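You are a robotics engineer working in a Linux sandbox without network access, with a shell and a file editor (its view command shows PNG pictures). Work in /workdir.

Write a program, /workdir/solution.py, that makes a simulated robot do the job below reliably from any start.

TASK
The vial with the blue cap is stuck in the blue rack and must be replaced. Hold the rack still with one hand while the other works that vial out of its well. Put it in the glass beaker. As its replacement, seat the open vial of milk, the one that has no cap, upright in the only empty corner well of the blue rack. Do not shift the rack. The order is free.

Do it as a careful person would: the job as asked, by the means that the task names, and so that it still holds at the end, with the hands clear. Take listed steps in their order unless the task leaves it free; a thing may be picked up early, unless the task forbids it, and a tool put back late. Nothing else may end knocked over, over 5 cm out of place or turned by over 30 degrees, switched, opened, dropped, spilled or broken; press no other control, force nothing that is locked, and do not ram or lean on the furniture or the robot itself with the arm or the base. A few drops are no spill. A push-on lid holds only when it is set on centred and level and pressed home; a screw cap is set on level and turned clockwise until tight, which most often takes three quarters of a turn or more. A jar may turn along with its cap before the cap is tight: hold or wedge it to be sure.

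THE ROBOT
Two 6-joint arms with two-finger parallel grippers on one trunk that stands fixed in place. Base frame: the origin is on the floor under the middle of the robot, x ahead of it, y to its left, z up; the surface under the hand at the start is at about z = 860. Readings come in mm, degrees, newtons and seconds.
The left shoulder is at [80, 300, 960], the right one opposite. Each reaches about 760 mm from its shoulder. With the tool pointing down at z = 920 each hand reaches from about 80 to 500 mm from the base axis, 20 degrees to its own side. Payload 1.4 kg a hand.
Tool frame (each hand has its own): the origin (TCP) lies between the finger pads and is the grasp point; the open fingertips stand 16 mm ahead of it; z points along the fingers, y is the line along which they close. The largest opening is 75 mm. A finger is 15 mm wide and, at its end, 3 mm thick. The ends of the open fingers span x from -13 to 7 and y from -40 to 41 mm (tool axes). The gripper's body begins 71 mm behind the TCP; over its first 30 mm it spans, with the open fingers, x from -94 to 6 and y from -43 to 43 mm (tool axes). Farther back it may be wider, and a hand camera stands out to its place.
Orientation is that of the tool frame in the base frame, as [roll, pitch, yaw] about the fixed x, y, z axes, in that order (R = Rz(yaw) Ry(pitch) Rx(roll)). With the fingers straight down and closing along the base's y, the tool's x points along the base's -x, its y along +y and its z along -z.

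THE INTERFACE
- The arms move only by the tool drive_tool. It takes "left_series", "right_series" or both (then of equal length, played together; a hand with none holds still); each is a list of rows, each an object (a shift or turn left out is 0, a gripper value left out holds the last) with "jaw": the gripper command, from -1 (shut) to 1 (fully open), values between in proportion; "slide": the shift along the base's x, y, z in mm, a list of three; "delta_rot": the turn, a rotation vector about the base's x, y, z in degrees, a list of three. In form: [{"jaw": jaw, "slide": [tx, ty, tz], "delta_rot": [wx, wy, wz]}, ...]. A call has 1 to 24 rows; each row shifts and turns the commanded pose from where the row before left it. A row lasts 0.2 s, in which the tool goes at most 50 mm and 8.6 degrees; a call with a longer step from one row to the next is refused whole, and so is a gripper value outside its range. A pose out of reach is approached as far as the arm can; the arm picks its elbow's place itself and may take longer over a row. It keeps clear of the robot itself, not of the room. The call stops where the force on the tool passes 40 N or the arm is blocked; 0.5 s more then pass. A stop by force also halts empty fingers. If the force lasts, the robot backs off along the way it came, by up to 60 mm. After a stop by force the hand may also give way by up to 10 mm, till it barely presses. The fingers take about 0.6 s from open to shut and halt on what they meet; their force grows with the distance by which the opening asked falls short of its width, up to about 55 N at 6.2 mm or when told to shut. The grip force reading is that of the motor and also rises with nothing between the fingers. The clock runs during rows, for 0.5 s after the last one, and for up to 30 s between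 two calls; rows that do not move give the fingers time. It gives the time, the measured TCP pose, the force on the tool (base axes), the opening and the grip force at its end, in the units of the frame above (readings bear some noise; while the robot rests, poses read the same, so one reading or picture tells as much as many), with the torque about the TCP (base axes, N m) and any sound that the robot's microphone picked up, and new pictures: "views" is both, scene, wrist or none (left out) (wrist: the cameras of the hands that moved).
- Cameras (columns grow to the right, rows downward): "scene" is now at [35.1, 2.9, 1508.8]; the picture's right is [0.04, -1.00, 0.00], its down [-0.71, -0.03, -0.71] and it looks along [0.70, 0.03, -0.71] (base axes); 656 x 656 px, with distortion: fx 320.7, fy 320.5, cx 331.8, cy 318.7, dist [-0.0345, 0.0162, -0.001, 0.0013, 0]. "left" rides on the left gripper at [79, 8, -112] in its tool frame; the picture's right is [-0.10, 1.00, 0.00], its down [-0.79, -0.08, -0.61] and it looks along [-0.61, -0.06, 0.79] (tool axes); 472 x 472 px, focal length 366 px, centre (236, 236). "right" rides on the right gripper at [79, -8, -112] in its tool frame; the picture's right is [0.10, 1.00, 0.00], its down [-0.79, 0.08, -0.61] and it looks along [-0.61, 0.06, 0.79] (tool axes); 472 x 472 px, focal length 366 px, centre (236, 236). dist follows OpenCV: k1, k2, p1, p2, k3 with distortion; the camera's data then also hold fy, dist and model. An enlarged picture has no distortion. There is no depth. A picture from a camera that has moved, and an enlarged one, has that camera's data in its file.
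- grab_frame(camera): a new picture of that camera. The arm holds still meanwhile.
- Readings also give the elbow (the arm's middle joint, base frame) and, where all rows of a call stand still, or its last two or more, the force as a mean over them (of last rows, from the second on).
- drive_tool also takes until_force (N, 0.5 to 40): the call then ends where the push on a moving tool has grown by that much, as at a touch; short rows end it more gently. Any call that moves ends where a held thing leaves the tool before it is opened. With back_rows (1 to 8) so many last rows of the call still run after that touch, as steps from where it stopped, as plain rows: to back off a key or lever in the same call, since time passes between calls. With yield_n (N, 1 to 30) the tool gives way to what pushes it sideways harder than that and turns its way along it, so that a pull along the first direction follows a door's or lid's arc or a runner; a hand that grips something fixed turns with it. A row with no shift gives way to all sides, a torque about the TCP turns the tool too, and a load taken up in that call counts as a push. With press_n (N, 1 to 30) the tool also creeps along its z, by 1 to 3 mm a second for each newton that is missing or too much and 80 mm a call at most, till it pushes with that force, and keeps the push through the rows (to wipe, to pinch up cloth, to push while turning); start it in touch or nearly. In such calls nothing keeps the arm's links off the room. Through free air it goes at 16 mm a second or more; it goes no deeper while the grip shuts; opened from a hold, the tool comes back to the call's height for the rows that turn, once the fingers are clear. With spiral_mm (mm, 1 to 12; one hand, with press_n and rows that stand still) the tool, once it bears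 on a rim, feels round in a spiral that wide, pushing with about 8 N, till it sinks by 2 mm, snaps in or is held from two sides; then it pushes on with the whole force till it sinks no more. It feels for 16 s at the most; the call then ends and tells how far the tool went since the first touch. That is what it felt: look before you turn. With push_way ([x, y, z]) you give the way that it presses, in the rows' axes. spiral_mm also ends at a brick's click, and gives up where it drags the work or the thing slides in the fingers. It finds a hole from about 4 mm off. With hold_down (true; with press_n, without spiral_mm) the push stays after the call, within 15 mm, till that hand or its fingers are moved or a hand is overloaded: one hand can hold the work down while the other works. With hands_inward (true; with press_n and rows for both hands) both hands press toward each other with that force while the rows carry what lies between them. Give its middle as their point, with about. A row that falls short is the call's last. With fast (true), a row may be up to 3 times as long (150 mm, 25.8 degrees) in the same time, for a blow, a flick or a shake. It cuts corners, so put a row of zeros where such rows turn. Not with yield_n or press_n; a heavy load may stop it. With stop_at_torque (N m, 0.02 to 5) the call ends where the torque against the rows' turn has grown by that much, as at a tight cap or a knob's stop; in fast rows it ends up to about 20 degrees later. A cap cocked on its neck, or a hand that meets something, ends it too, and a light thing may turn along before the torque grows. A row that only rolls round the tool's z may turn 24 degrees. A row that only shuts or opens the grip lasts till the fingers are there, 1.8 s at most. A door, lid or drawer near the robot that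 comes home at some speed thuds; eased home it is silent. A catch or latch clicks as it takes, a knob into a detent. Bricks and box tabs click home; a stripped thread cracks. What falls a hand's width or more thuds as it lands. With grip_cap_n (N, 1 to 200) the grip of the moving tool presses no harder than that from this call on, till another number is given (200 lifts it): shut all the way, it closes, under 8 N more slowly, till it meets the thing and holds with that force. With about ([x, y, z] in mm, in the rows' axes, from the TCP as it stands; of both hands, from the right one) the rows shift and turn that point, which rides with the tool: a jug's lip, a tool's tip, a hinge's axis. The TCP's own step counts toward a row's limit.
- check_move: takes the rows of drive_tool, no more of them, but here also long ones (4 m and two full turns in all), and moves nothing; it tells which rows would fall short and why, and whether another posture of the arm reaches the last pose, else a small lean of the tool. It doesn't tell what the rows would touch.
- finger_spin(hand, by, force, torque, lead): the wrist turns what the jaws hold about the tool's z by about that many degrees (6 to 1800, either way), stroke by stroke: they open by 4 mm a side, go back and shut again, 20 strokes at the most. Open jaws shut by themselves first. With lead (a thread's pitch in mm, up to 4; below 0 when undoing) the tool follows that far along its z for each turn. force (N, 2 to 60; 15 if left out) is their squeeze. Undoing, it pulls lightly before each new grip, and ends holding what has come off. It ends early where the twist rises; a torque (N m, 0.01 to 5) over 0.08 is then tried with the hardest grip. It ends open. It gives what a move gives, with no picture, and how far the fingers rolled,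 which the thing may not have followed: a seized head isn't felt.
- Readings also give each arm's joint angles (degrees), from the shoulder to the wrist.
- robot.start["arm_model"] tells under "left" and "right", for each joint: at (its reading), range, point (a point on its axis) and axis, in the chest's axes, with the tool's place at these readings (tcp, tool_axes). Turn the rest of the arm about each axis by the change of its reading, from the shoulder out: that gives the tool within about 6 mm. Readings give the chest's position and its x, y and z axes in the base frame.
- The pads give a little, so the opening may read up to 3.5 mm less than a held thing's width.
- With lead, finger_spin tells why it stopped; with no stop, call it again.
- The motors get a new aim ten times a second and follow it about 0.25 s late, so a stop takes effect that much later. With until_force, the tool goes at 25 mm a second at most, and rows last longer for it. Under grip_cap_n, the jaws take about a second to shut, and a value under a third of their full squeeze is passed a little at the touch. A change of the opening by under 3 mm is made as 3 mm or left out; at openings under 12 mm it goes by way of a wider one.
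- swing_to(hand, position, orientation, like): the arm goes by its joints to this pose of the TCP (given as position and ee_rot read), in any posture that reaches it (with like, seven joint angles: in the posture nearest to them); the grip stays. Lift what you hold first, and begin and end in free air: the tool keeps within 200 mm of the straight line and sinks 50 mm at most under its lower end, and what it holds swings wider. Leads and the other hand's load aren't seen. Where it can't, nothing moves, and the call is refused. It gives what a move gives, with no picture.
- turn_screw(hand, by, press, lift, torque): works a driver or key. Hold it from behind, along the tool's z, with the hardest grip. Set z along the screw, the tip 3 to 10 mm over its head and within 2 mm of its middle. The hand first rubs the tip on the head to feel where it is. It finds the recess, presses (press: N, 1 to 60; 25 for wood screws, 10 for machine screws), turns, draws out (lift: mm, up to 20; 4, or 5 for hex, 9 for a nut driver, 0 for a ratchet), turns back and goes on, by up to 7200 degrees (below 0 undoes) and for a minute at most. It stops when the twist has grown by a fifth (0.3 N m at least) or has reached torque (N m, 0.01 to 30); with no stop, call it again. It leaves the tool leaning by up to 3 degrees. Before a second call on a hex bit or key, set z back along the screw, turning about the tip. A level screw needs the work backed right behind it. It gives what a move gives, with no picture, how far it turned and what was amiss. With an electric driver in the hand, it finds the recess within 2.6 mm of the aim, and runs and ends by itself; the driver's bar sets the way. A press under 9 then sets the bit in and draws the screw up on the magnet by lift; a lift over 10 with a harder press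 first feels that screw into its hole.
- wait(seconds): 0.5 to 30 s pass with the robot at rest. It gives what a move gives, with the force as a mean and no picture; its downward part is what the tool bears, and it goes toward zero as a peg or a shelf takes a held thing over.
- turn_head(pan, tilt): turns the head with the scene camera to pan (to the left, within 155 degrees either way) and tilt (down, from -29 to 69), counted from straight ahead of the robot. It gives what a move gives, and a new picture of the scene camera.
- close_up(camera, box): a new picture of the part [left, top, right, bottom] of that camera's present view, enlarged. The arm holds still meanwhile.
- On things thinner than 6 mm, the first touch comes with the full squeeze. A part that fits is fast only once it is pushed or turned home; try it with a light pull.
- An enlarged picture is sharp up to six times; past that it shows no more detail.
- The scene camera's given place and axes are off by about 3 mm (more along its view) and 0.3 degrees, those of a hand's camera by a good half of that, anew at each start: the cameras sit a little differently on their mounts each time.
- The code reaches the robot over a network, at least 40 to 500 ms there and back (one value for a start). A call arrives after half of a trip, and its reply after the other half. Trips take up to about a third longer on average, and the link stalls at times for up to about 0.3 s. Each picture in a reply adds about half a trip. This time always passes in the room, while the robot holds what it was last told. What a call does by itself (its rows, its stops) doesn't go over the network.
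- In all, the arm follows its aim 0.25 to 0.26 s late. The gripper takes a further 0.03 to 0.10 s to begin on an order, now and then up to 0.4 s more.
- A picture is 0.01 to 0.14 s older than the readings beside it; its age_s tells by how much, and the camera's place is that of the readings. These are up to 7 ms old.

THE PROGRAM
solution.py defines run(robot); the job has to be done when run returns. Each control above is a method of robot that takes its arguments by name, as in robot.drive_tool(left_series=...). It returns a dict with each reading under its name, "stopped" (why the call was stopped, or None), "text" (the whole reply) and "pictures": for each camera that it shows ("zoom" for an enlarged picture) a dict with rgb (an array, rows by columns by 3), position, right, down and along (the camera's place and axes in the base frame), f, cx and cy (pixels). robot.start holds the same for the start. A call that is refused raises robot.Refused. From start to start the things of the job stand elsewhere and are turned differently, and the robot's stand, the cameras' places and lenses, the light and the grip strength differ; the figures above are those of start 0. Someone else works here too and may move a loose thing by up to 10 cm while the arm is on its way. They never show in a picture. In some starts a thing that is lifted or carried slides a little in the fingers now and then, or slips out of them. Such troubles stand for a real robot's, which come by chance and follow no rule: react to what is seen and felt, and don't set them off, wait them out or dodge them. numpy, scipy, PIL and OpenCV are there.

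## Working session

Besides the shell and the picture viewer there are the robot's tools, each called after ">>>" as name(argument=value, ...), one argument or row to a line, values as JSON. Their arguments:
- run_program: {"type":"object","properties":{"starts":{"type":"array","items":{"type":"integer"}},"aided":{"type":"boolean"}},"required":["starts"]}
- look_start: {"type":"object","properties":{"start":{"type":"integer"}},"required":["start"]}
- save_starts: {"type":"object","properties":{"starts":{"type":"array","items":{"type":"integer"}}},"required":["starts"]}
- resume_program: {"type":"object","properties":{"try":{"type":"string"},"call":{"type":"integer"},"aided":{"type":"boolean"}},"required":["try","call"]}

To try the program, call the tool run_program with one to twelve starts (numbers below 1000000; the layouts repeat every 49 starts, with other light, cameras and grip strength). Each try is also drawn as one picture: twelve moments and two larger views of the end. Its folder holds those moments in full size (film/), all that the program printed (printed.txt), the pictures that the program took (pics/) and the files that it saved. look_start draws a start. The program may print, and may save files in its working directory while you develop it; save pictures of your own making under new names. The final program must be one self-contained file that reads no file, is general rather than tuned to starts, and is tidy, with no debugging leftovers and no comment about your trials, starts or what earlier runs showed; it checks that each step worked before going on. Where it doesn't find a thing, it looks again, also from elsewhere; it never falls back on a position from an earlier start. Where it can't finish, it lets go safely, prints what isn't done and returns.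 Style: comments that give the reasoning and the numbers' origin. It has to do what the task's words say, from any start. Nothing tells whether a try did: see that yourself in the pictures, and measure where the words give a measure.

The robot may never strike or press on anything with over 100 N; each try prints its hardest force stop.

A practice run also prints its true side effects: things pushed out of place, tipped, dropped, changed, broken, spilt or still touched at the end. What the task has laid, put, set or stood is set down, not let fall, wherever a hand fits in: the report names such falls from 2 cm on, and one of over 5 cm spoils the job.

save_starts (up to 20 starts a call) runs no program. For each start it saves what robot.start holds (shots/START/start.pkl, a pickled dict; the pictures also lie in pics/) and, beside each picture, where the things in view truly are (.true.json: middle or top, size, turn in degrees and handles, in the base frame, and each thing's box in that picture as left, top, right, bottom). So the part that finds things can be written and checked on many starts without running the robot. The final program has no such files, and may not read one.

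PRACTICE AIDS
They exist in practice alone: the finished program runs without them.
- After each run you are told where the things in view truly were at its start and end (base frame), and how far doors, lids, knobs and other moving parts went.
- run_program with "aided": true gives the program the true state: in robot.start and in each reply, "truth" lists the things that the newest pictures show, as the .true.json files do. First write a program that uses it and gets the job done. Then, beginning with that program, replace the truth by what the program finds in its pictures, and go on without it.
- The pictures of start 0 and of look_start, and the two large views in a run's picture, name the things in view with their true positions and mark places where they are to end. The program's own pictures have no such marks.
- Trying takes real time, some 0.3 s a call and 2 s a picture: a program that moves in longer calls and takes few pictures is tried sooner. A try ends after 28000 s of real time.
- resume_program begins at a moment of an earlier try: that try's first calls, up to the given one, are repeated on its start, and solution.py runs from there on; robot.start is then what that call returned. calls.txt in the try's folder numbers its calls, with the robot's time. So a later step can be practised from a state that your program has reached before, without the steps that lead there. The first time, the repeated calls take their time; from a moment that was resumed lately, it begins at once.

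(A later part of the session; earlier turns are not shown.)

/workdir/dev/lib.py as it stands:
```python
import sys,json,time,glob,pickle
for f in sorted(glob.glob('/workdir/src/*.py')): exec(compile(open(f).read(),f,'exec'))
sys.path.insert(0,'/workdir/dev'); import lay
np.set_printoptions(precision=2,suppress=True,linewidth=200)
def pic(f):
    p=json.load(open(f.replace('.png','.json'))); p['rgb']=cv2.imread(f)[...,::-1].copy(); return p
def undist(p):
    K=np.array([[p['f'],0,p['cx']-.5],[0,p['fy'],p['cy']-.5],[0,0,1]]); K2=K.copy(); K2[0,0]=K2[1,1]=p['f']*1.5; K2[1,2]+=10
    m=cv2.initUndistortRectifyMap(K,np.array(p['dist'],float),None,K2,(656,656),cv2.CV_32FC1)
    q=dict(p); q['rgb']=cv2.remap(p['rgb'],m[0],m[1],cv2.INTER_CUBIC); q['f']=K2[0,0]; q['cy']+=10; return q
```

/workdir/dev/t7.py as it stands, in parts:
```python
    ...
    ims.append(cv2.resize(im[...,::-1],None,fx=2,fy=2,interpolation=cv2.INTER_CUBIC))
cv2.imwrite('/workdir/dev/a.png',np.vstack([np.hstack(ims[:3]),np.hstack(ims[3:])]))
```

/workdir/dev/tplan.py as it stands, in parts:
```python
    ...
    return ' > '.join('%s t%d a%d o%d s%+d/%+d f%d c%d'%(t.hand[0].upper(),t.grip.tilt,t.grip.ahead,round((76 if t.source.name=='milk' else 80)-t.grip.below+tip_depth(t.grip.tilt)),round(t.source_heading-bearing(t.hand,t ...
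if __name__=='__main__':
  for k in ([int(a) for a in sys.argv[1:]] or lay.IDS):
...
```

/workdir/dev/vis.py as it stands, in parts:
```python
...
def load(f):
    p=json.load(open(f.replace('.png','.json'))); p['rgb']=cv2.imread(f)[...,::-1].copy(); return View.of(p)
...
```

```bash
cd /workdir; cat > dev/tr.sh <<'E'
#!/bin/bash
# tr.sh run from to : compact trace lines by call number
awk -v a=$2 -v b=$3 '{n=$1+0; if($1 ~ /^[0-9]+$/) cur=n; if(cur>=a && cur<=b) print}' /workdir/runs/$1/trace.txt | sed -E 's/ +/ /g; s/\[ /[/g; s/ \]/]/g; s/ sd .*//' | cut -c1-${4:-150}
E
chmod +x dev/tr.sh; dev/tr.sh 016_start18 160 200; python - <<'E'
import pickle
S=pickle.load(open('/workdir/runs/016_start18/shots.pkl','rb'))
print([(s['n'],s['who'][:4],[(x['centre'][:2],x['yaw']) for x in s['truth'] if x['name']=='sample rack']) for s in S if s['n']>150])
E
```

```text
160 view seat TRUE beaker[588.5 -167.7] vial[433.5 309.3 988.] t1
160 learn left 178 err [-1.2 -0.2 -2.7 -0.5 0.7 -1.2] change [-0.3 -1.9 0.8 -0.2 -0.1 -0.3]
161 316.8 L seat [506.9 316.6 1044.3] b[512.7 317. 978.7] lag [-3. -2.5 -2.2] [0.1 0.9 -0.5] F [-4 0 -2] gap 31.7 27 
162 318.8 L seat [510.6 318.7 1036.1] b[517.6 319.2 970.7] lag [-1.2 -2. 2.6] [0.3 0.4 -0.5] F [2 0 3] gap 31.7 26 
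163 320.7 L seat [510. 318.5 1026.4] b[516.5 319. 960.9] lag [-1.3 -2.4 0.4] [0.4 0.7 -0.6] F [1 0 2] gap 31.7 26 
164 view seat TRUE beaker[588.5 -167.7] vial[503.5 315.3 970.] t1
164 learn left 81 err [-1.2 0.2 -3. -0.5 0.7 -1.2] change [0. -0.9 0.4 -0. -0.1 -0.1]
165 324.0 L seat [510.1 319.1 1020.6] b[516.9 319.3 955.1] lag [-1.2 -2. 2.3] [0.3 0.6 -0.6] F [1 -1 2] gap 31.7 27 
166 325.5 L seat [510.1 319.4 1016.9] b[517. 319.6 951.5] lag [-1. -1.7 2.7] [0.2 0.5 -0.5] F [1 0 2] gap 31.7 27 
167 326.9 L seat [510.3 319.3 1015.9] b[517.2 319.5 950.5] lag [-0.7 -1.7 3.3] [0.2 0.4 -0.5] F [1 -1 3] gap 31.7 27 
168 328.3 L seat [510. 319.2 1014.4] b[516.8 319.4 949.] lag [-0.7 -1.7 2.8] [0.1 0.5 -0.5] F [1 0 1] gap 31.7 27 
169 view seat TRUE beaker[588.5 -167.7] vial[504.5 317.3 958.] t1
169 learn left 82 err [-1.3 0.6 -2.9 -0.5 0.7 -1.2] change [-0.2 0.3 0.2 -0. -0. 0.1]
170 331.1 L seat [509.7 319.6 1011.3] b[516.6 319.8 945.9] lag [-1. -1.3 2.8] [0. 0.3 -0.5] F [0 0 1] gap 31.7 27 
171 332.5 L seat [509.8 319.5 1010.5] b[516.7 319.7 945.1] lag [-1. -1.1 3.2] [-0. 0.2 -0.4] F [2 -1 1] gap 31.7 27 
172 333.8 L seat [509.8 319.2 1010.] b[516.6 319.5 944.6] lag [-1.1 -1.2 3.4] [-0. 0.2 -0.2] F [-2 1 1] gap 31.7 26 
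173 view seat TRUE beaker[588.5 -167.7] vial[504.5 318.3 954.] t1
173 learn left 87 err [-1.2 1.2 -2.7 -0.5 0.6 -1.1] change [0.1 0.7 0.2 -0. -0. 0.1]
174 337.3 L seat [509.7 319.8 1008.] b[516.5 320.1 942.5] lag [-1.3 -0.9 6.2] [-0.1 0.2 -0.] F [-1 0 2] gap 31.7 27 
175 338.8 L seat [509.5 319.3 1003.8] b[516.3 319.6 938.3] lag [-1.7 -0.8 5.7] [-0.1 0.1 0.1] F [0 0 3] gap 31.7 26 
176 view seat TRUE beaker[588.5 -167.7] vial[503.5 318.3 947.] t1
176 learn left 94 err [-1.2 1.8 -2.7 -0.5 0.6 -1.] change [-0. 0.7 0.1 0. -0. 0.1]
177 342.1 L seat [511.4 319.7 998.6] b[518.4 320. 933.2] lag [-0. -0.1 6.7] [-0. 0. 0.2] F [-1 0 2] gap 31.7 26 
178 343.4 L seat [513.8 319.7 999.] b[521.5 319.9 933.6] lag [3.3 0.3 9.8] [-0.1 -0.8 0.2] F [2 0 3] gap 31.7 26 
179 344.9 L seat [515.1 318.8 998.6] b[523.4 319.2 933.4] lag [7.1 -0.2 12.4] [0. -1.8 0.1] F [-2 1 2] gap 31.7 28 
180 view seat TRUE beaker[588.5 -167.7] vial[509.5 318.3 942.] t2
180 learn left 85 err [-1. 2.6 -2.5 -0.4 0.6 -1.] change [0.2 1.1 0.3 0. -0.1 0.1]
181 348.3 L seat [516.5 320.9 989.1] b[525.6 321.8 923.9] lag [11.8 1.5 17.4] [0.5 -3.5 0.2] F [0 2 0] gap 31.7 27 
182 350.3 L seat [513.6 321.8 980.9] b[521.6 322.7 915.7] lag [13.2 3.6 17.4] [0.8 -3.8 0.4] F [2 -1 1] gap 31.7 26 
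183 352.0 L seat [511.6 320.8 977.6] b[518.9 321.7 912.2] lag [13.5 4.3 17.] [1.1 -3.9 0.5] F [-3 1 0] gap 31.7 26 
184 354.0 L seat [508.5 320.2 967.] b[514.5 320.8 901.5] lag [11.6 4.7 14.9] [1.2 -3.1 0.7] F [0 1 0] gap 31.7 27 
185 355.3 L seat [508.3 320.5 965.7] b[514.3 321. 900.2] lag [10.4 5.6 15.3] [1.3 -2.7 0.8] F [2 1 2] gap 31.7 26 
186 356.7 L seat [507.5 319.6 962.7] b[513.6 320.1 897.2] lag [8.5 5.5 13.] [1.4 -2.3 0.7] F [1 1 1] gap 31.7 27 
187 358.1 L seat [507.8 319.3 961.8] b[514. 319.4 896.3] lag [7.2 5.4 11.] [1.1 -2.1 0.9] F [0 2 1] gap 31.7 27 
188 359.4 L seat [507.9 319.3 961.7] b[514.1 319.4 896.2] lag [6. 5.5 9.2] [1.1 -1.8 0.9] F [-2 2 -1] gap 31.7 27 
189 view seat TRUE beaker[594.5 -167.7] vial[508.5 318.3 905.] t1
190 362.0 L let_go [505.8 316.9 960.1] b[511.4 316.4 894.6] lag [4. 3.2 7.6] [0.6 -1.2 0.3] F [-2 0 0] gap 41.6 0 
191 364.4 L let_go [486.8 315.4 974.8] lag [3.1 2.8 -1.7] [0.6 0.4 0.3] F [3 1 -1] gap 41.6 0 
192 366.1 L let_go [458.6 312.5 1007.4] lag [2. 1.8 -5.] [0.4 0.9 0.2] F [0 1 -3] gap 41.6 0 
193 369.5 L park [304.7 478.7 1079.] lag [4.8 -1.3 -1.] [-0.2 0.5 -0.4] F [1 -1 -1] gap 41.6 0 
 find_beaker [586.4 -166.2 955.] 0.54
[(155, 'pick', [([519.0, 145.0], 113.0)]), (160, 'seat', [([519.0, 145.0], 113.0)]), (164, 'seat', [([519.0, 145.0], 113.0)]), (169, 'seat', [([519.0, 145.0], 113.0)]), (173, 'seat', [([519.0, 145.0], 113.0)]), (176, 'seat', [([519.0, 145.0], 113.0)]), (180, 'seat', [([519.0, 145.0], 113.0)]), (189, 'seat', [([513.0, 145.0], 116.0)])]
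```

```bash
cd /workdir; for r in 016_start18 016_start11; do grep -E "sight_vial|view|plan_|find_|grasp" runs/$r/trace.txt | sed -E 's/ +/ /g; s/\[ /[/g; s/ \]/]/g; s/ lag.*gap/ gap/' | cut -c1-130 | grep -v -E "calibr|pull_out|hold_rack"; done; cat > dev/shots.py <<'E'
from lib import *
def show(run,ns,out='/workdir/dev/a.png',cols=4,size=400,crop=None):
    ims=[]
    for r,n in zip(run,ns):
        s=[s for s in pickle.load(open(f'/workdir/runs/{r}/shots.pkl','rb')) if s['n']==n][0]
        im=s['picture']['rgb'][::-1,::-1,::-1]
        if crop: im=im[crop[1]:crop[3],crop[0]:crop[2]]
        im=cv2.resize(np.ascontiguousarray(im),(size,size),interpolation=cv2.INTER_CUBIC); cv2.putText(im,f'{r} {n} {s["who"]}',(4,16),0,0.5,(0,255,255),1); ims.append(im)
    while len(ims)%cols: ims.append(ims[0]*0)
    cv2.imwrite(out,np.vstack([np.hstack(ims[k:k+cols]) for k in range(0,len(ims),cols)]))
if __name__=='__main__':
    R=[];N=[]
    for a in sys.argv[1:]:
        if '_' in a: r=a
        else: R.append(r);N.append(int(a))
    show(R,N)
E
```

```text
 find_beaker [588.9 -162.1 955.] 0.53
 find_milk [446.2 -325.8] 1.00
 plan_routes L t48 a5 b79 s-10/+0 f0 c11 [440. -100.] > R t46 a5 b80 s+0/+0 f14 c22 [588.9 -162.1]
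 plan_hold [np.float64(28.0), array([571., 17.]), np.float64(32.0), np.float64(48.0)]
 33 62.0 L grasp [566. 195. 966.2] gap 40.3 56 
 45 view stand TRUE vial[438.4 -97.8 982.] t2 beaker[589.4 -164.8] vial[448.4 -327.8 860.] t0
 60 view stand TRUE vial[441.4 -106.8 860.] t2 beaker[589.4 -164.8] vial[448.4 -327.8 860.] t0
 68 view pick_up TRUE vial[443.4 -106.8 860.] t0 beaker[589.4 -164.8] vial[448.4 -327.8 860.] t0
 sight_vial blue [444.8 -104.7 857.5] 0.90
 72 view pick_up TRUE vial[443.4 -106.8 860.] t0 beaker[589.4 -164.8] vial[448.4 -327.8 860.] t0
 sight_vial blue [447.9 -104.3 857.1] 0.85
 76 150.7 R grasp [442.5 -106.8 937.3] gap 39.6 56 
 77 view pick_up TRUE vial[443.4 -104.8 860.] t0 beaker[589.4 -164.8] vial[448.4 -327.8 860.] t0
 81 view put_in_be TRUE vial[511.4 -177.8 987.] t0 beaker[589.4 -164.8] vial[448.4 -327.8 860.] t0
 find_beaker [588.5 -167.7 953.9] 0.51
 87 view put_in_be TRUE vial[583.4 -165.8 931.] t1 beaker[589.4 -164.8] vial[448.4 -327.8 860.] t0
 find_beaker [586.3 -169.2 955.5] 0.55
 96 view put_in_be TRUE vial[582.4 -168.8 881.] t0 beaker[589.4 -164.8] vial[448.4 -327.8 860.] t0
 find_beaker [586.5 -166.3 955.] 0.53
 find_milk [446.5 -326.5] 1.00
 plan_routes R t32 a4 b66 s+0/+0 f0 c0 [440. -100.] > L t48 a5 b68 s+0/+0 f14 c15 [516.7 319.4]
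105 view pick_up TRUE vial[581.5 -168.7 864.] t0 beaker[588.5 -167.7] vial[448.5 -327.7 860.] t0
 sight_vial milk [448.1 -328.7 856.4] 0.84
109 view pick_up TRUE vial[581.5 -168.7 864.] t0 beaker[588.5 -167.7] vial[448.5 -327.7 860.] t0
 sight_vial milk [447.7 -329.8 856.9] 0.82
114 222.0 R grasp [444.6 -329.1 923.5] gap 34.0 28 
115 view pick_up TRUE vial[581.5 -168.7 864.] t0 beaker[588.5 -167.7] vial[448.5 -327.7 860.] t0
119 view stand TRUE vial[581.5 -168.7 864.] t0 beaker[588.5 -167.7] vial[435.5 -102.7 985.] t1
137 view stand TRUE vial[581.5 -168.7 864.] t0 beaker[588.5 -167.7] vial[443.5 -97.7 860.] t0
145 view pick_up TRUE beaker[588.5 -167.7] vial[443.5 -97.7 860.] t0
 sight_vial milk [460.5 -114.7 852.1] 0.49
149 view pick_up TRUE beaker[588.5 -167.7] vial[443.5 -97.7 860.] t0
 sight_vial milk [452.4 -106.8 855.2] 0.48
154 298.5 L grasp [447.8 -101.9 920.6] gap 31.7 26 
155 view pick_up TRUE beaker[588.5 -167.7] vial[441.5 -100.7 860.] t0
160 view seat TRUE beaker[588.5 -167.7] vial[433.5 309.3 988.] t1
164 view seat TRUE beaker[588.5 -167.7] vial[503.5 315.3 970.] t1
169 view seat TRUE beaker[588.5 -167.7] vial[504.5 317.3 958.] t1
173 view seat TRUE beaker[588.5 -167.7] vial[504.5 318.3 954.] t1
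176 view seat TRUE beaker[588.5 -167.7] vial[503.5 318.3 947.] t1
180 view seat TRUE beaker[588.5 -167.7] vial[509.5 318.3 942.] t2
189 view seat TRUE beaker[594.5 -167.7] vial[508.5 318.3 905.] t1
 find_beaker [586.4 -166.2 955.] 0.54
 find_beaker [519.2 -165.2 955.] 0.90
 find_milk [439.9 -80.9] 1.00
 plan_routes R t46 a5 b80 s+10/+0 f14 c41 [519.2 -165.2]
 plan_hold [np.float64(28.0), array([518., 25.]), np.float64(35.0), np.float64(44.0)]
 plan_hold [np.float64(22.0), array([527., 254.]), np.float64(-6.0), np.float64(28.0)]
 32 64.9 R grasp [452.5 138.2 966.5] gap 39.5 55 
 42 view put_in_be TRUE vial[451.8 -177.5 982.] t1 beaker[518.8 -164.5] vial[436.8 -79.5 860.] t0
 find_beaker [514.1 -172.3 955.8] 0.55
 49 view put_in_be TRUE vial[514.8 -165.5 925.] t1 beaker[518.8 -164.5] vial[436.8 -79.5 860.] t0
 find_beaker [514.2 -171.4 954.3] 0.52
 56 view put_in_be TRUE vial[515.8 -164.5 879.] t1 beaker[518.8 -164.5] vial[436.8 -79.5 860.] t0
 find_beaker [518.7 -164.2 955.] 0.89
 find_milk [439.9 -81.5] 1.00
 plan_routes R t42 a5 b69 s+0/+0 f14 c14 [448.5 4.2]
 65 view pick_up TRUE vial[514.7 -163.6 864.] t0 beaker[517.7 -163.6] vial[436.7 -79.6 860.] t0
 sight_vial milk [436.9 -80.9 856.3] 0.72
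 69 view pick_up TRUE vial[514.7 -163.6 864.] t0 beaker[517.7 -163.6] vial[436.7 -79.6 860.] t0
 sight_vial milk [436.4 -80.4 856.9] 0.95
 73 154.9 R grasp [435.1 -81.8 928.1] gap 34.7 27 
 74 view pick_up TRUE vial[514.7 -163.6 864.] t0 beaker[517.7 -163.6] vial[435.7 -77.6 861.] t2
 78 view seat TRUE vial[514.7 -163.6 864.] t0 beaker[517.7 -163.6] vial[389.7 -38.6 978.] t3
 83 view seat TRUE vial[514.7 -163.6 864.] t0 beaker[517.7 -163.6] vial[445.7 7.4 963.] t3
 85 view seat TRUE vial[514.7 -163.6 864.] t0 beaker[517.7 -163.6] vial[444.7 7.4 953.] t3
 91 view seat TRUE vial[514.7 -163.6 864.] t0 beaker[517.7 -163.6] vial[443.7 7.4 944.] t2
 95 view seat TRUE vial[514.7 -163.6 864.] t0 beaker[517.7 -163.6] vial[444.7 6.4 942.] t3
 98 view seat TRUE vial[514.7 -163.6 864.] t0 beaker[517.7 -163.6] vial[444.7 6.4 931.] t3
106 view seat TRUE vial[514.7 -163.6 864.] t0 beaker[517.7 -163.6] vial[445.7 6.4 902.] t2
 find_beaker [518.7 -164.2 955.] 0.90
```

```bash
cd /workdir; ls; wc -l src/*; cat src/1_geometry.py
```

```text
dev
pics
runs
shots
solution.py
src
start0
  171 src/1_geometry.py
  283 src/2_vision.py
  238 src/3_plan.py
  193 src/4_arm.py
  277 src/5_job.py
 1162 total
"""Swap the stuck blue-capped vial in the blue rack for the open vial of milk.

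The head camera finds the things. The arms' readings are off by millimetres and degrees, so each
hand learns its own error by looking at the rack's grid of wells, and looks again at whatever it is
about to touch. A small planner picks hands and finger angles that reach and stay clear; where one
hand cannot reach both ends of a trip, the vial is stood on the bench for the other hand to take.
Lengths are in mm and angles in degrees, in the base frame, unless said otherwise.
"""
import copy
from collections import namedtuple

import cv2
import numpy as np
from scipy.spatial.transform import Rotation

# ---------------------------------------------------------------------------------------------
# The things. Sizes are measured on the things themselves; where they stand is always looked up.
# ---------------------------------------------------------------------------------------------
BENCH = 860.0                       # height of the bench top, as the task gives it
RACK_TOP, WELL_FLOOR = BENCH + 81, BENCH + 25
RACK_HALF = np.array([194.0, 99.0])
PEG_TOP = RACK_TOP + 5              # stacking pegs at the corners and the middle of the long sides
PEGS = np.array([[u, v] for u in (-183, 0, 183) for v in (-89, 89)], float)
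PITCH, WELL_R, CHAMFER = 46.0, 19.0, 1.5
WELLS = np.array([[(i - 3.5) * PITCH, (j - 1.5) * PITCH] for i in range(8) for j in range(4)])
CORNERS = (0, 3, 28, 31)            # indices into WELLS
EMPTY, WHITE, BLUE, MILK = range(4)  # what a well holds
VIAL_R, VIAL_H = 17.5, 76.0
CAP_R, CAP_H, CAPPED_H = 21.0, 14.0, 80.0
CAP_TOP = WELL_FLOOR + CAPPED_H
BEAKER_R, BEAKER_RIM, BEAKER_FLOOR = 35.0, BENCH + 95, BENCH + 3

# ---------------------------------------------------------------------------------------------
# The arms: link lengths from robot.start["arm_model"], outlines from the task and the cameras.
# Joints here are: swing, shoulder (0 = up), elbow (0 = straight), wrist pitch, wrist yaw, roll.
# ---------------------------------------------------------------------------------------------
SIDE = {"left": 1, "right": -1}
OTHER = {"left": "right", "right": "left"}
SHOULDER_OUT, UPPER_ARM, FOREARM, WRIST = 20.0, 264.0, 252.2, 74.0
WRIST_TO_TCP = np.array([43.9, 0.0, 166.4])     # tool axes
JOINT_LOW = np.array([-140, -80, 0, -66, -80, -110.0])   # the stops, less 8 degrees to spare
JOINT_HIGH = np.array([140, 110, 150, 94, 80, 110.0])
JOINT_STIFFNESS = np.array([80, 80, 80, 10, 10, 10.0])   # N m per radian, measured
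FULL_GAP = 75.0
UP = np.array([0.0, 0.0, 1.0])

# Balls (x, y, z, radius) that cover the hand, in tool axes. A finger's y counts from its pad.
FINGER_BALLS = np.array([[5.5, 1.5, 14.5, 1.5], [-4.5, 1.5, 14.5, 1.5], [5, 2, 8, 2], [4, 3, 0, 3],
                         [-17, 3, 0, 3], [3, 4, -10, 4], [2, 5, -20, 5], [-33, 5, -20, 5],
                         [-1, 8, -38, 8], [-52, 8, -42, 8], [-5, 12, -58, 12], [-45, 12, -58, 12],
                         [-85, 12, -58, 12]], float)
BODY_BALLS = np.array([[x, y, -77, 13] for x in (-7, -44, -81) for y in (-40, 0, 40)]
                      + [[-44, 0, z, 30] for z in (-110, -140, -170)] + [[-100, 0, -166, 32]]
                      + [[50, 0, -123, 6], [87, 0, -122, 14]], float)      # ends with the camera
ARM_BALL_R = 38.0


def turn(axis, degrees):
    """Rotation matrices about base axis 0, 1 or 2, for any array of angles."""
    a = np.radians(degrees)
    R = np.zeros(np.shape(a) + (3, 3))
    i, j = (axis + 1) % 3, (axis + 2) % 3
    R[..., axis, axis] = 1
    R[..., i, i] = R[..., j, j] = np.cos(a)
    R[..., j, i], R[..., i, j] = np.sin(a), -np.sin(a)
    return R


def from_rotvec(degrees):
    return Rotation.from_rotvec(degrees, degrees=True).as_matrix()


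def to_rotvec(R):
    return Rotation.from_matrix(R).as_rotvec(degrees=True)


def vec(*parts):
    """Stack scalars or arrays into vectors along a new last axis."""
    return np.stack(np.broadcast_arrays(*parts), -1).astype(float)


def apply(R, v):
    return (R @ np.asarray(v)[..., None])[..., 0]


def length(v):
    return np.sqrt((np.asarray(v) ** 2).sum(-1))


def at_height(xy, z):
    xy = np.asarray(xy)
    return vec(xy[..., 0], xy[..., 1], z)


def circle(n, radius=1.0):
    a = np.arange(n) * 2 * np.pi / n
    return radius * vec(np.cos(a), np.sin(a))


def tool_axes(heading, tilt):
    """Fingers tilted from straight down toward a heading, closing along a level line."""
    return turn(2, heading) @ turn(1, 180.0 - np.asarray(tilt))


def shoulder(hand):
    return np.array([60.0, 300.0 * SIDE[hand], 960.0])


def bearing(hand, point):
    d = np.asarray(point)[..., :2] - shoulder(hand)[:2]
    return np.degrees(np.arctan2(d[..., 1], d[..., 0]))


def joints_for(hand, p, R):
    """Joint angles for tool poses, and how many mm of reach are left (below 0: out of reach)."""
    wrist = p - apply(R, WRIST_TO_TCP) - shoulder(hand)
    swing = np.degrees(np.arctan2(wrist[..., 1], wrist[..., 0]))
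    local = turn(2, -swing) @ R
    pitch = np.arctan2(local[..., 0, 2], local[..., 2, 2]) % (2 * np.pi)
    yaw = np.degrees(np.arcsin(np.clip(local[..., 1, 2], -1, 1)))
    roll = np.degrees(np.arctan2(local[..., 1, 0], local[..., 1, 1]))
    out = length(wrist[..., :2]) - SHOULDER_OUT - WRIST * np.sin(pitch)
    up = wrist[..., 2] - WRIST * np.cos(pitch)
    span = np.hypot(out, up)
    elbow = np.arccos(np.clip((span**2 - UPPER_ARM**2 - FOREARM**2) / (2 * UPPER_ARM * FOREARM), -1, 1))
    lift = np.arctan2(out, up) - np.arctan2(FOREARM * np.sin(elbow), UPPER_ARM + FOREARM * np.cos(elbow))
    joints = vec(swing, np.degrees(lift), np.degrees(elbow), np.degrees(pitch - lift - elbow), yaw, roll)
    spare = np.minimum(joints - JOINT_LOW, JOINT_HIGH - joints)[..., [0, 1, 3, 4, 5]].min(-1)
    slack = UPPER_ARM + FOREARM - span
    return joints, np.where(spare < 0, np.minimum(slack, spare), slack)


def chain(hand, joints):
    """Elbow, wrist pitch joint, TCP and tool axes for joint angles."""
    swing, lift, elbow, pitch, yaw, roll = np.moveaxis(joints, -1, 0)
    plane = turn(2, swing)
    points = [shoulder(hand) + SHOULDER_OUT * plane[..., 0]]
    for link, angle in ((UPPER_ARM, lift), (FOREARM, lift + elbow), (WRIST, lift + elbow + pitch)):
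        R = plane @ turn(1, angle)
        points.append(points[-1] + link * R[..., 2])
    R = R @ turn(0, -yaw) @ turn(2, roll)
    return points[1], points[2], points[3] + apply(R, WRIST_TO_TCP), R


def pose_at(hand, joints):
    return chain(hand, joints)[2:]


def jacobian(hand, joints):
    """Shift (mm) and turn (degrees) of the tool for one degree at each joint."""
    p, R = pose_at(hand, joints)
    moved, turned = pose_at(hand, joints + 0.01 * np.eye(6))
    return np.hstack([moved - p, to_rotvec(turned @ R.T)]).T / 0.01


def arm_balls(hand, joints, gap):
    """Centres and radii of the balls that cover fingers, hand, camera and forearm."""
    elbow, wrist, p, R = chain(hand, joints)
    finger = FINGER_BALLS + [0, gap / 2, 0, 0]
    balls = np.vstack([finger, finger * [1, -1, 1, 1], BODY_BALLS])
    balls[-1, 1] = 8 * SIDE[hand]
    arm = np.stack([wrist + share * (elbow - wrist) for share in (0, 0.25, 0.5)], -2)
    centres = p[..., None, :] + balls[:, :3] @ np.swapaxes(R, -1, -2)
    return np.concatenate([centres, arm], -2), np.append(balls[:, 3], [ARM_BALL_R] * 3)


def tip_depth(tilt):
    """How far the fingers' lowest corner hangs below the TCP."""
    return 16 * np.cos(np.radians(tilt)) + 7 * np.sin(np.radians(tilt))
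```

```bash
cd /workdir; cat src/2_vision.py
```

```text
# ---------------------------------------------------------------------------------------------
# Seeing. Each thing is found by projecting its known shape into a picture and scoring the match.
# ---------------------------------------------------------------------------------------------
MILK_R, MILK_LOW, MILK_HIGH = 16.5, 2.0, 41.0   # the milk inside its vial


class View:
    """A picture without distortion, and where its camera is."""

    def __init__(self, picture):
        self.rgb = cv2.GaussianBlur(picture["rgb"].astype(np.float32), (0, 0), 0.8)
        self.position = np.array(picture["position"], float)
        self.axes = Rotation.from_matrix(np.array([picture[k] for k in ("right", "down", "along")]).T).as_matrix()
        self.f, self.centre = picture["f"], np.array([picture["cx"], picture["cy"]]) - 0.5
        # Ratios and logarithms, so that neither the light's strength nor its tint matters much.
        self.blueness = (self.rgb[..., 2] - self.rgb[..., :2].max(-1)) / (self.rgb[..., 2] + 12)
        self.blue = self.blueness > 0.3
        self.light = np.log(self.rgb.mean(-1) + 10)
        self.blue_light = np.log(self.rgb[..., 2] + 10)

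    def moved(self, step, pivot):
        """The same picture, its camera shifted by step[:3] and turned by step[3:] about a pivot."""
        view, R = copy.copy(self), from_rotvec(step[3:])
        view.position, view.axes = pivot + R @ (self.position - pivot) + step[:3], R @ self.axes
        return view

    def pixels(self, points):
        q = (points - self.position) @ self.axes
        return self.centre + self.f * q[..., :2] / np.maximum(q[..., 2:], 1.0)

    def rays(self, pixels):
        return at_height((pixels - self.centre) / self.f, 1.0) @ self.axes.T

    def inside(self, pixels, margin=3):
        return ((pixels > margin) & (pixels < np.array(self.rgb.shape[1::-1]) - 1 - margin)).all(-1)

    def at(self, image, points):
        return sample(image, self.pixels(points))


def sample(image, pixels):
    """An image's values at fractional pixels; 0 outside it."""
    flat = np.asarray(pixels, np.float32).reshape(-1, 2)
    padded = np.vstack([flat, np.zeros((-len(flat) % 1024 or 1024, 2), np.float32)]).reshape(-1, 1024, 2)
    values = cv2.remap(np.asarray(image, np.float32), padded, None, cv2.INTER_LINEAR)
    return values.ravel()[:len(flat)].reshape(np.shape(pixels)[:-1])


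def grid(*axes):
    return vec(*np.meshgrid(*axes, indexing="ij"))


def search(score, start, span, rounds=4, steps=7):
    """The best-scoring parameters near a start, on ever finer grids, and their score."""
    best, span = np.array(start, float), np.array(span, float)
    offsets = grid(*(np.linspace(-1, 1, steps if s else 1) for s in span)).reshape(-1, len(span))
    for _ in range(rounds):
        tried = best + offsets * span
        scores = score(tried)
        best, span = tried[scores.argmax()], span * 2.4 / (steps - 1)
    return best, scores.max()


def find_rack(view):
    """The rack's middle and turn in a picture of the head camera, or None."""
    count, labels, stats, _ = cv2.connectedComponentsWithStats(view.blue.astype(np.uint8))
    if count < 2:
        return None
    blob = cv2.findNonZero((labels == 1 + stats[1:, cv2.CC_STAT_AREA].argmax()).astype(np.uint8))
    outline = cv2.fillConvexPoly(np.zeros(labels.shape, np.uint8), cv2.convexHull(blob), 1)
    # A box stands where both its top and its foot fall inside its outline.
    xy = grid(np.arange(200, 1100, 4.0), np.arange(-700, 800, 4.0)).reshape(-1, 2)
    xy = xy[(view.at(outline, at_height(xy, RACK_TOP)) > 0.5) & (view.at(outline, at_height(xy, BENCH + 8)) > 0.5)]
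    if len(xy) * 16 < 2 * RACK_HALF.prod():
        return None
    middle, size, angle = cv2.minAreaRect(xy.astype(np.float32))
    ring = circle(12)

    def dark_wells(poses):
        wells = poses[:, None, :2] + WELLS @ np.swapaxes(turn(2, poses[:, 2])[:, :2, :2], 1, 2)
        inner, outer = (view.pixels(at_height(wells[:, :, None] + r * ring, RACK_TOP)) for r in (15.5, 22.5))
        step = np.clip(sample(view.blue_light, outer) - sample(view.blue_light, inner), -0.1, 0.3) / 0.3
        return (step * sample(view.blue, outer) * sample(view.blue, inner)).mean((1, 2))

    pose, score = search(dark_wells, [*middle, angle + 90 * (size[0] < size[1])], [20, 20, 8], rounds=5, steps=9)
    return (pose[:2], pose[2]) if score > 0.25 else None


def read_wells(view, world):
    """What each well holds. A cap hides the point 12 mm above its well; an empty well shows dark."""
    points = at_height(world.from_rack(WELLS)[:, None] + np.vstack([circle(8, 3.0), circle(12, 7.0)]), RACK_TOP + 13)
    contents = np.where(view.at(view.blue, points).mean(1) < 0.4, WHITE, EMPTY)
    level = np.median(view.at(view.blue_light, points), 1)
    face = np.percentile(view.at(view.blue_light, at_height(world.from_rack(WELLS + [0, PITCH / 2]), RACK_TOP)), 40)
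    dark = np.median(level[contents == EMPTY]) if (contents == EMPTY).any() else face
    glow = np.where(contents == EMPTY, (level - dark) / max(face - dark, 0.1), 0)
    if glow.max() > 0.6:
        contents[glow.argmax()] = BLUE
    return contents, np.sort(glow)[-2:]


def survey_bench(view):
    """The x of the bench's front edge, and points on it with 36 mm of featureless steel all round."""
    xs = np.arange(280, 800, 2.0)
    xy = grid(xs, np.arange(-420, 560, 2.0))
    pixels = view.pixels(at_height(xy, BENCH))
    across, along = np.gradient(cv2.GaussianBlur(sample(view.light, pixels), (0, 0), 1.0))
    seen = view.inside(pixels, 6) & (cv2.dilate(sample(view.blue, pixels), np.ones((21, 5))) == 0)
    # The edge is the farthest long line that runs across the view; drawers and handles lie below it.
    lined = cv2.dilate(((np.abs(cv2.blur(across, (15, 1))) > 0.014) & seen).astype(np.uint8), np.ones((5, 1)))
    share = lined.sum(1) / np.maximum(seen.sum(1), 200)
    rows = np.nonzero((share > 0.6) & (xs < 560))[0]
    if not len(rows):
        return None
    edge = xs[rows.max()] - 8
    smooth = (np.hypot(across, along) < 0.025) & seen & (xy[..., 0] > edge)
    room = 2 * cv2.distanceTransform(smooth.astype(np.uint8), cv2.DIST_L2, 5)
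    return edge, xy[::4, ::4][room[::4, ::4] > 36]


def find_beaker(view, near, span, heights=(0.0,)):
    """The middle of the beaker's rim, which shows as a thin dark ring, and how much of it shows."""
    width = 2 * int(1.6 * view.f / length(at_height(near, BEAKER_RIM) - view.position)) + 3
    closed = cv2.morphologyEx(view.light, cv2.MORPH_CLOSE, cv2.getStructuringElement(cv2.MORPH_ELLIPSE, (width, width)))
    ridge = np.clip((closed - view.light) / 0.15, 0, 1) * ~view.blue

    def ring(middles, blurred=ridge):
        on, off = (np.mean([view.at(blurred, middles[:, None] + at_height(circle(48, BEAKER_R + d), 0)).mean(1) for d in ds], 0)
                   for ds in ((0,), (-6, 6)))
        return on - off

    soft = cv2.GaussianBlur(ridge, (0, 0), 0.2 * width)
    xy = grid(*(np.arange(c - s, c + s + 1, 2.5) for c, s in zip(near, np.broadcast_to(span, 2))), BEAKER_RIM + np.array(heights))
    tried = xy.reshape(-1, 3)
    start = tried[np.concatenate([ring(part, soft) for part in np.array_split(tried, 1 + len(tried) // 8000)]).argmax()]
    return search(ring, start, [3, 3, 3 * (len(heights) > 1)])


def cylinder_outline(eye, bottoms, axes, radius, low, high):
    """Points round a cylinder's outline: 7 on each side, 9 on the foot's arc and 9 on the top's."""
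    sight = eye - bottoms
    eye_height = (sight * axes).sum(-1, keepdims=True)
    toward = sight - axes * eye_height
    distance = length(toward)[:, None]
    toward, graze = toward / distance, np.arccos(np.clip(radius / distance, 0, 1))
    sideways, arc, ones = np.cross(axes, toward), np.linspace(-0.85, 0.85, 9), np.ones(7)
    near, far = graze * arc, np.pi + (np.pi - graze) * arc
    angle = np.hstack([graze * ones, -graze * ones, np.where(eye_height > low, near, far), np.where(eye_height > high, far, near)])
    side = low + (high - low) * np.linspace(0.1, 0.9, 7)
    height = np.r_[side, side, low + 0 * arc, high + 0 * arc]
    return (bottoms[:, None] + height[:, None] * axes[..., None, :]
            + radius * (np.cos(angle)[..., None] * toward[:, None] + np.sin(angle)[..., None] * sideways[:, None]))


def vial_match(view, vial, bottoms, axes, width):
    """How well the milk, or the blue cap, of vials at these poses lies on a picture (1: fully)."""
    radius, low, high = (MILK_R, MILK_LOW, MILK_HIGH) if vial == "milk" else (CAP_R, CAPPED_H - CAP_H, CAPPED_H)
    inner, outer = (view.pixels(cylinder_outline(view.position, bottoms, axes, radius + d, low - d, high + d)) for d in (-width, width))
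    blue = sample(view.blue, inner)
    step = sample(view.light, inner) - sample(view.light, outer)
    if vial == "milk":      # glare on the steel can be brighter than milk, but that is the exception
        match = np.tanh(np.maximum(step, -0.5 * step) / 0.3) * (1 - blue)
    else:
        match = np.tanh((np.abs(step) + blue - sample(view.blue, outer)) / 0.6) * blue
    return (match * view.inside(outer)).mean(1)


def sight_vial(view, vial, near, span):
    """Where an upright vial's bottom is, by a hand's camera, and how well it matches."""
    tried = (near + grid(*[np.arange(-span, span + 1, 3.0)] * 2, (-8, -4, 0, 4, 8))).reshape(-1, 3)
    start = tried[vial_match(view, vial, tried, UP, 3.0).argmax()]
    return search(lambda bottoms: vial_match(view, vial, bottoms, UP, 1.2), start, [4, 4, 4])


def find_milk(view, world, near, span):
    """Where a cylinder of milk, brighter than what is round it, stands; and how well it matches."""
    def bright(xy):
        inner, outer = (view.pixels(cylinder_outline(view.position, at_height(xy, BENCH), UP, MILK_R + d, MILK_LOW - d / 2, MILK_HIGH + d / 2))
                        for d in (-3.5, 3.5))
        step = np.clip((sample(view.light, inner) - sample(view.light, outer)) / 0.3, -0.5, 1) * view.inside(outer)
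        # Not where the line of sight crosses the rack: there a white cap would pass for milk.
        crossing = xy + (view.position[:2] - xy) * (CAP_TOP - CAP_H / 2 - BENCH - 20) / (view.position[2] - BENCH - 20)
        return step.mean(1) * (np.minimum(world.off_rack(xy), world.off_rack(crossing)) > 0)

    tried = grid(*(np.arange(c - s, c + s + 1, 3.0) for c, s in zip(near, np.broadcast_to(span, 2)))).reshape(-1, 2)
    start = tried[np.concatenate([bright(part) for part in np.array_split(tried, 1 + len(tried) // 8000)]).argmax()]
    return search(bright, start, [3, 3])


def hides(eye, rays, xy, radius=CAP_R, top=CAP_TOP):
    """Which rays from the eye meet a capped vial that stands in the rack at xy."""
    climb = np.where(np.abs(rays[..., 2]) < 1e-6, 1e-6, rays[..., 2])
    first, last = np.maximum(np.sort([(RACK_TOP - eye[2]) / climb, (top - eye[2]) / climb], 0), 0)
    to_axis = xy - eye[:2]
    nearest = np.clip(rays[..., :2] @ to_axis / ((rays[..., :2] ** 2).sum(-1) + 1e-9), first, last)
    return (last > 0) & (length(nearest[..., None] * rays[..., :2] - to_axis) < radius)


def well_rims(view, world):
    """Points on the empty wells' rims that a camera sees: in space, in the picture, and outward."""
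    middles = world.from_rack(WELLS[world.contents == EMPTY])
    outward = np.tile(circle(24), (len(middles), 1))
    middles = np.repeat(middles, 24, 0)
    points = at_height(middles + WELL_R * outward, RACK_TOP - CHAMFER)
    sight = view.position - points
    near_side = (sight[:, :2] * outward).sum(1) > sight[:, 2]       # there the chamfer's top hides its foot
    points[near_side] += CHAMFER * at_height(outward, 1.0)[near_side]
    seen = (sight[:, 2] > 10) & (-sight @ view.axes[:, 2] > 25)
    for xy in world.from_rack(WELLS[world.contents != EMPTY]):
        seen &= ~hides(view.position, -sight, xy, CAP_R + 2, CAP_TOP + 1)
    pixels = view.pixels(points)
    along = view.pixels(points + 0.1 * vec(-outward[:, 1], outward[:, 0], 0)) - pixels
    normals = vec(along[:, 1], -along[:, 0]) / (length(along)[:, None] + 1e-9)
    size = ((pixels - view.pixels(at_height(middles, RACK_TOP))) * normals).sum(1)
    seen &= view.inside(pixels) & (np.abs(size) > 3)
    return points[seen], pixels[seen], (normals * np.sign(size)[:, None])[seen]


def rack_guesses(view, world, pivot):
    """Turns of a hand's camera (up to 11 degrees) that lay the rack roughly on the picture, best first."""
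    cell, pad = 4, 18
    size = view.blue.shape[0] // cell
    brightest = cv2.dilate(view.rgb[..., 2] * view.blue, np.ones((41, 41), np.uint8))
    dark = view.blue & (view.rgb[..., 2] < 0.62 * brightest)
    other = ~view.blue & (view.rgb.max(-1) > 70)        # the black fingers tell nothing
    face, hole, other = (cv2.resize(m.astype(np.float32), (size, size), interpolation=cv2.INTER_AREA)
                         for m in (view.blue & ~dark, dark, other))
    steps = (np.arange(-pad, size + pad) + 0.5) * cell - 0.5
    guesses = []
    for roll in (-4, 0, 4):
        axes = view.axes @ turn(2, roll)
        rays = view.rays(grid(steps, steps)[..., ::-1]) @ view.axes @ axes.T
        eye, local = at_height(world.to_rack(view.position), view.position[2]), rays @ turn(2, world.rack_yaw) + 1e-9
        low, high = (at_height(-RACK_HALF, BENCH + 15) - eye) / local, (at_height(RACK_HALF, RACK_TOP) - eye) / local
        body = np.maximum(np.minimum(low, high).max(-1), 0) < np.maximum(low, high).min(-1)
        top = eye[:2] + local[..., :2] * high[..., 2:]
        wells = (high[..., 2] > 0) & (np.abs(top) < [4 * PITCH, 2 * PITCH]).all(-1) & (length(top % PITCH - PITCH / 2) < WELL_R + 0.5)
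        drawn = np.where(wells, 2, body.astype(int))
        for k in sorted(np.nonzero(world.contents)[0], key=lambda k: -length(WELLS[k] - eye[:2])):
            drawn[hides(eye, local, WELLS[k])] = world.contents[k] == BLUE
        match = sum(cv2.matchTemplate((drawn == kind).astype(np.float32), worth, cv2.TM_CCORR)
                    for kind, worth in enumerate((-face - hole, face - hole / 2 - other, hole - face - other / 2)))
        for row, column in np.argwhere(match == cv2.dilate(match, np.ones((5, 5)))):
            R = axes @ from_rotvec(np.degrees([pad - row, column - pad, 0]) * cell / view.f) @ view.axes.T
            guesses.append((match[row, column], np.r_[(R - np.eye(3)) @ (pivot - view.position), to_rotvec(R)]))
    return [step for _, step in sorted(guesses, key=lambda g: -g[0])[:4]]


def fit_rack(view, world, pivot, step, prior, reaches=(14, 10, 7, 4, 3, 2, 2)):
    """Move a camera by a step about a pivot till the wells' rims lie on the picture's edges.

    Gives the step, what the picture alone tells of it (information matrix and vector), and the
    number of rim points that then lie within a pixel of an edge.
    """
    for reach in reaches:
        points, pixels, normals = well_rims(view.moved(step, pivot), world)
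        if len(points) < 12:
            return step, None, None, 0
        offsets = np.arange(-reach - 1.5, reach + 1.6, 0.5)
        lines = pixels[:, None] + offsets[:, None] * normals[:, None]
        level, blue = sample(view.blue_light, lines), sample(view.blueness, lines)
        rise = (level[:, 4:] - level[:, :-4]) * (blue[:, 4:] > 0.3) * (blue[:, :-4] > 0.15)
        k = np.clip(rise.argmax(1), 1, rise.shape[1] - 2)
        before, peak, after = (rise[np.arange(len(k)), k + d] for d in (-1, 0, 1))
        found = (peak > 0.08) & (peak >= before) & (peak >= after)
        if found.sum() < 12:
            return step, None, None, 0
        offset = offsets[k + 2] + 0.25 * (before - after) / np.minimum(before - 2 * peak + after, -1e-6)
        points, edges, normals = points[found], (pixels + offset[:, None] * normals)[found], normals[found]

        def misses(s):
            return ((view.moved(s, pivot).pixels(points) - edges) * normals).sum(1)

        for _ in range(3):
            miss = misses(step)
            slopes = np.array([misses(step + 0.01 * e) - miss for e in np.eye(6)]).T / 0.01
            weight = 1 / (1 + (miss / (0.25 * reach)) ** 2) / (0.5 * reach) ** 2
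            information = slopes.T @ (slopes * weight[:, None])
            evidence = information @ step - slopes.T @ (weight * miss)
            step = np.linalg.solve(information + prior, evidence)
    return step, information, evidence, int((np.abs(misses(step)) < 1).sum())
```

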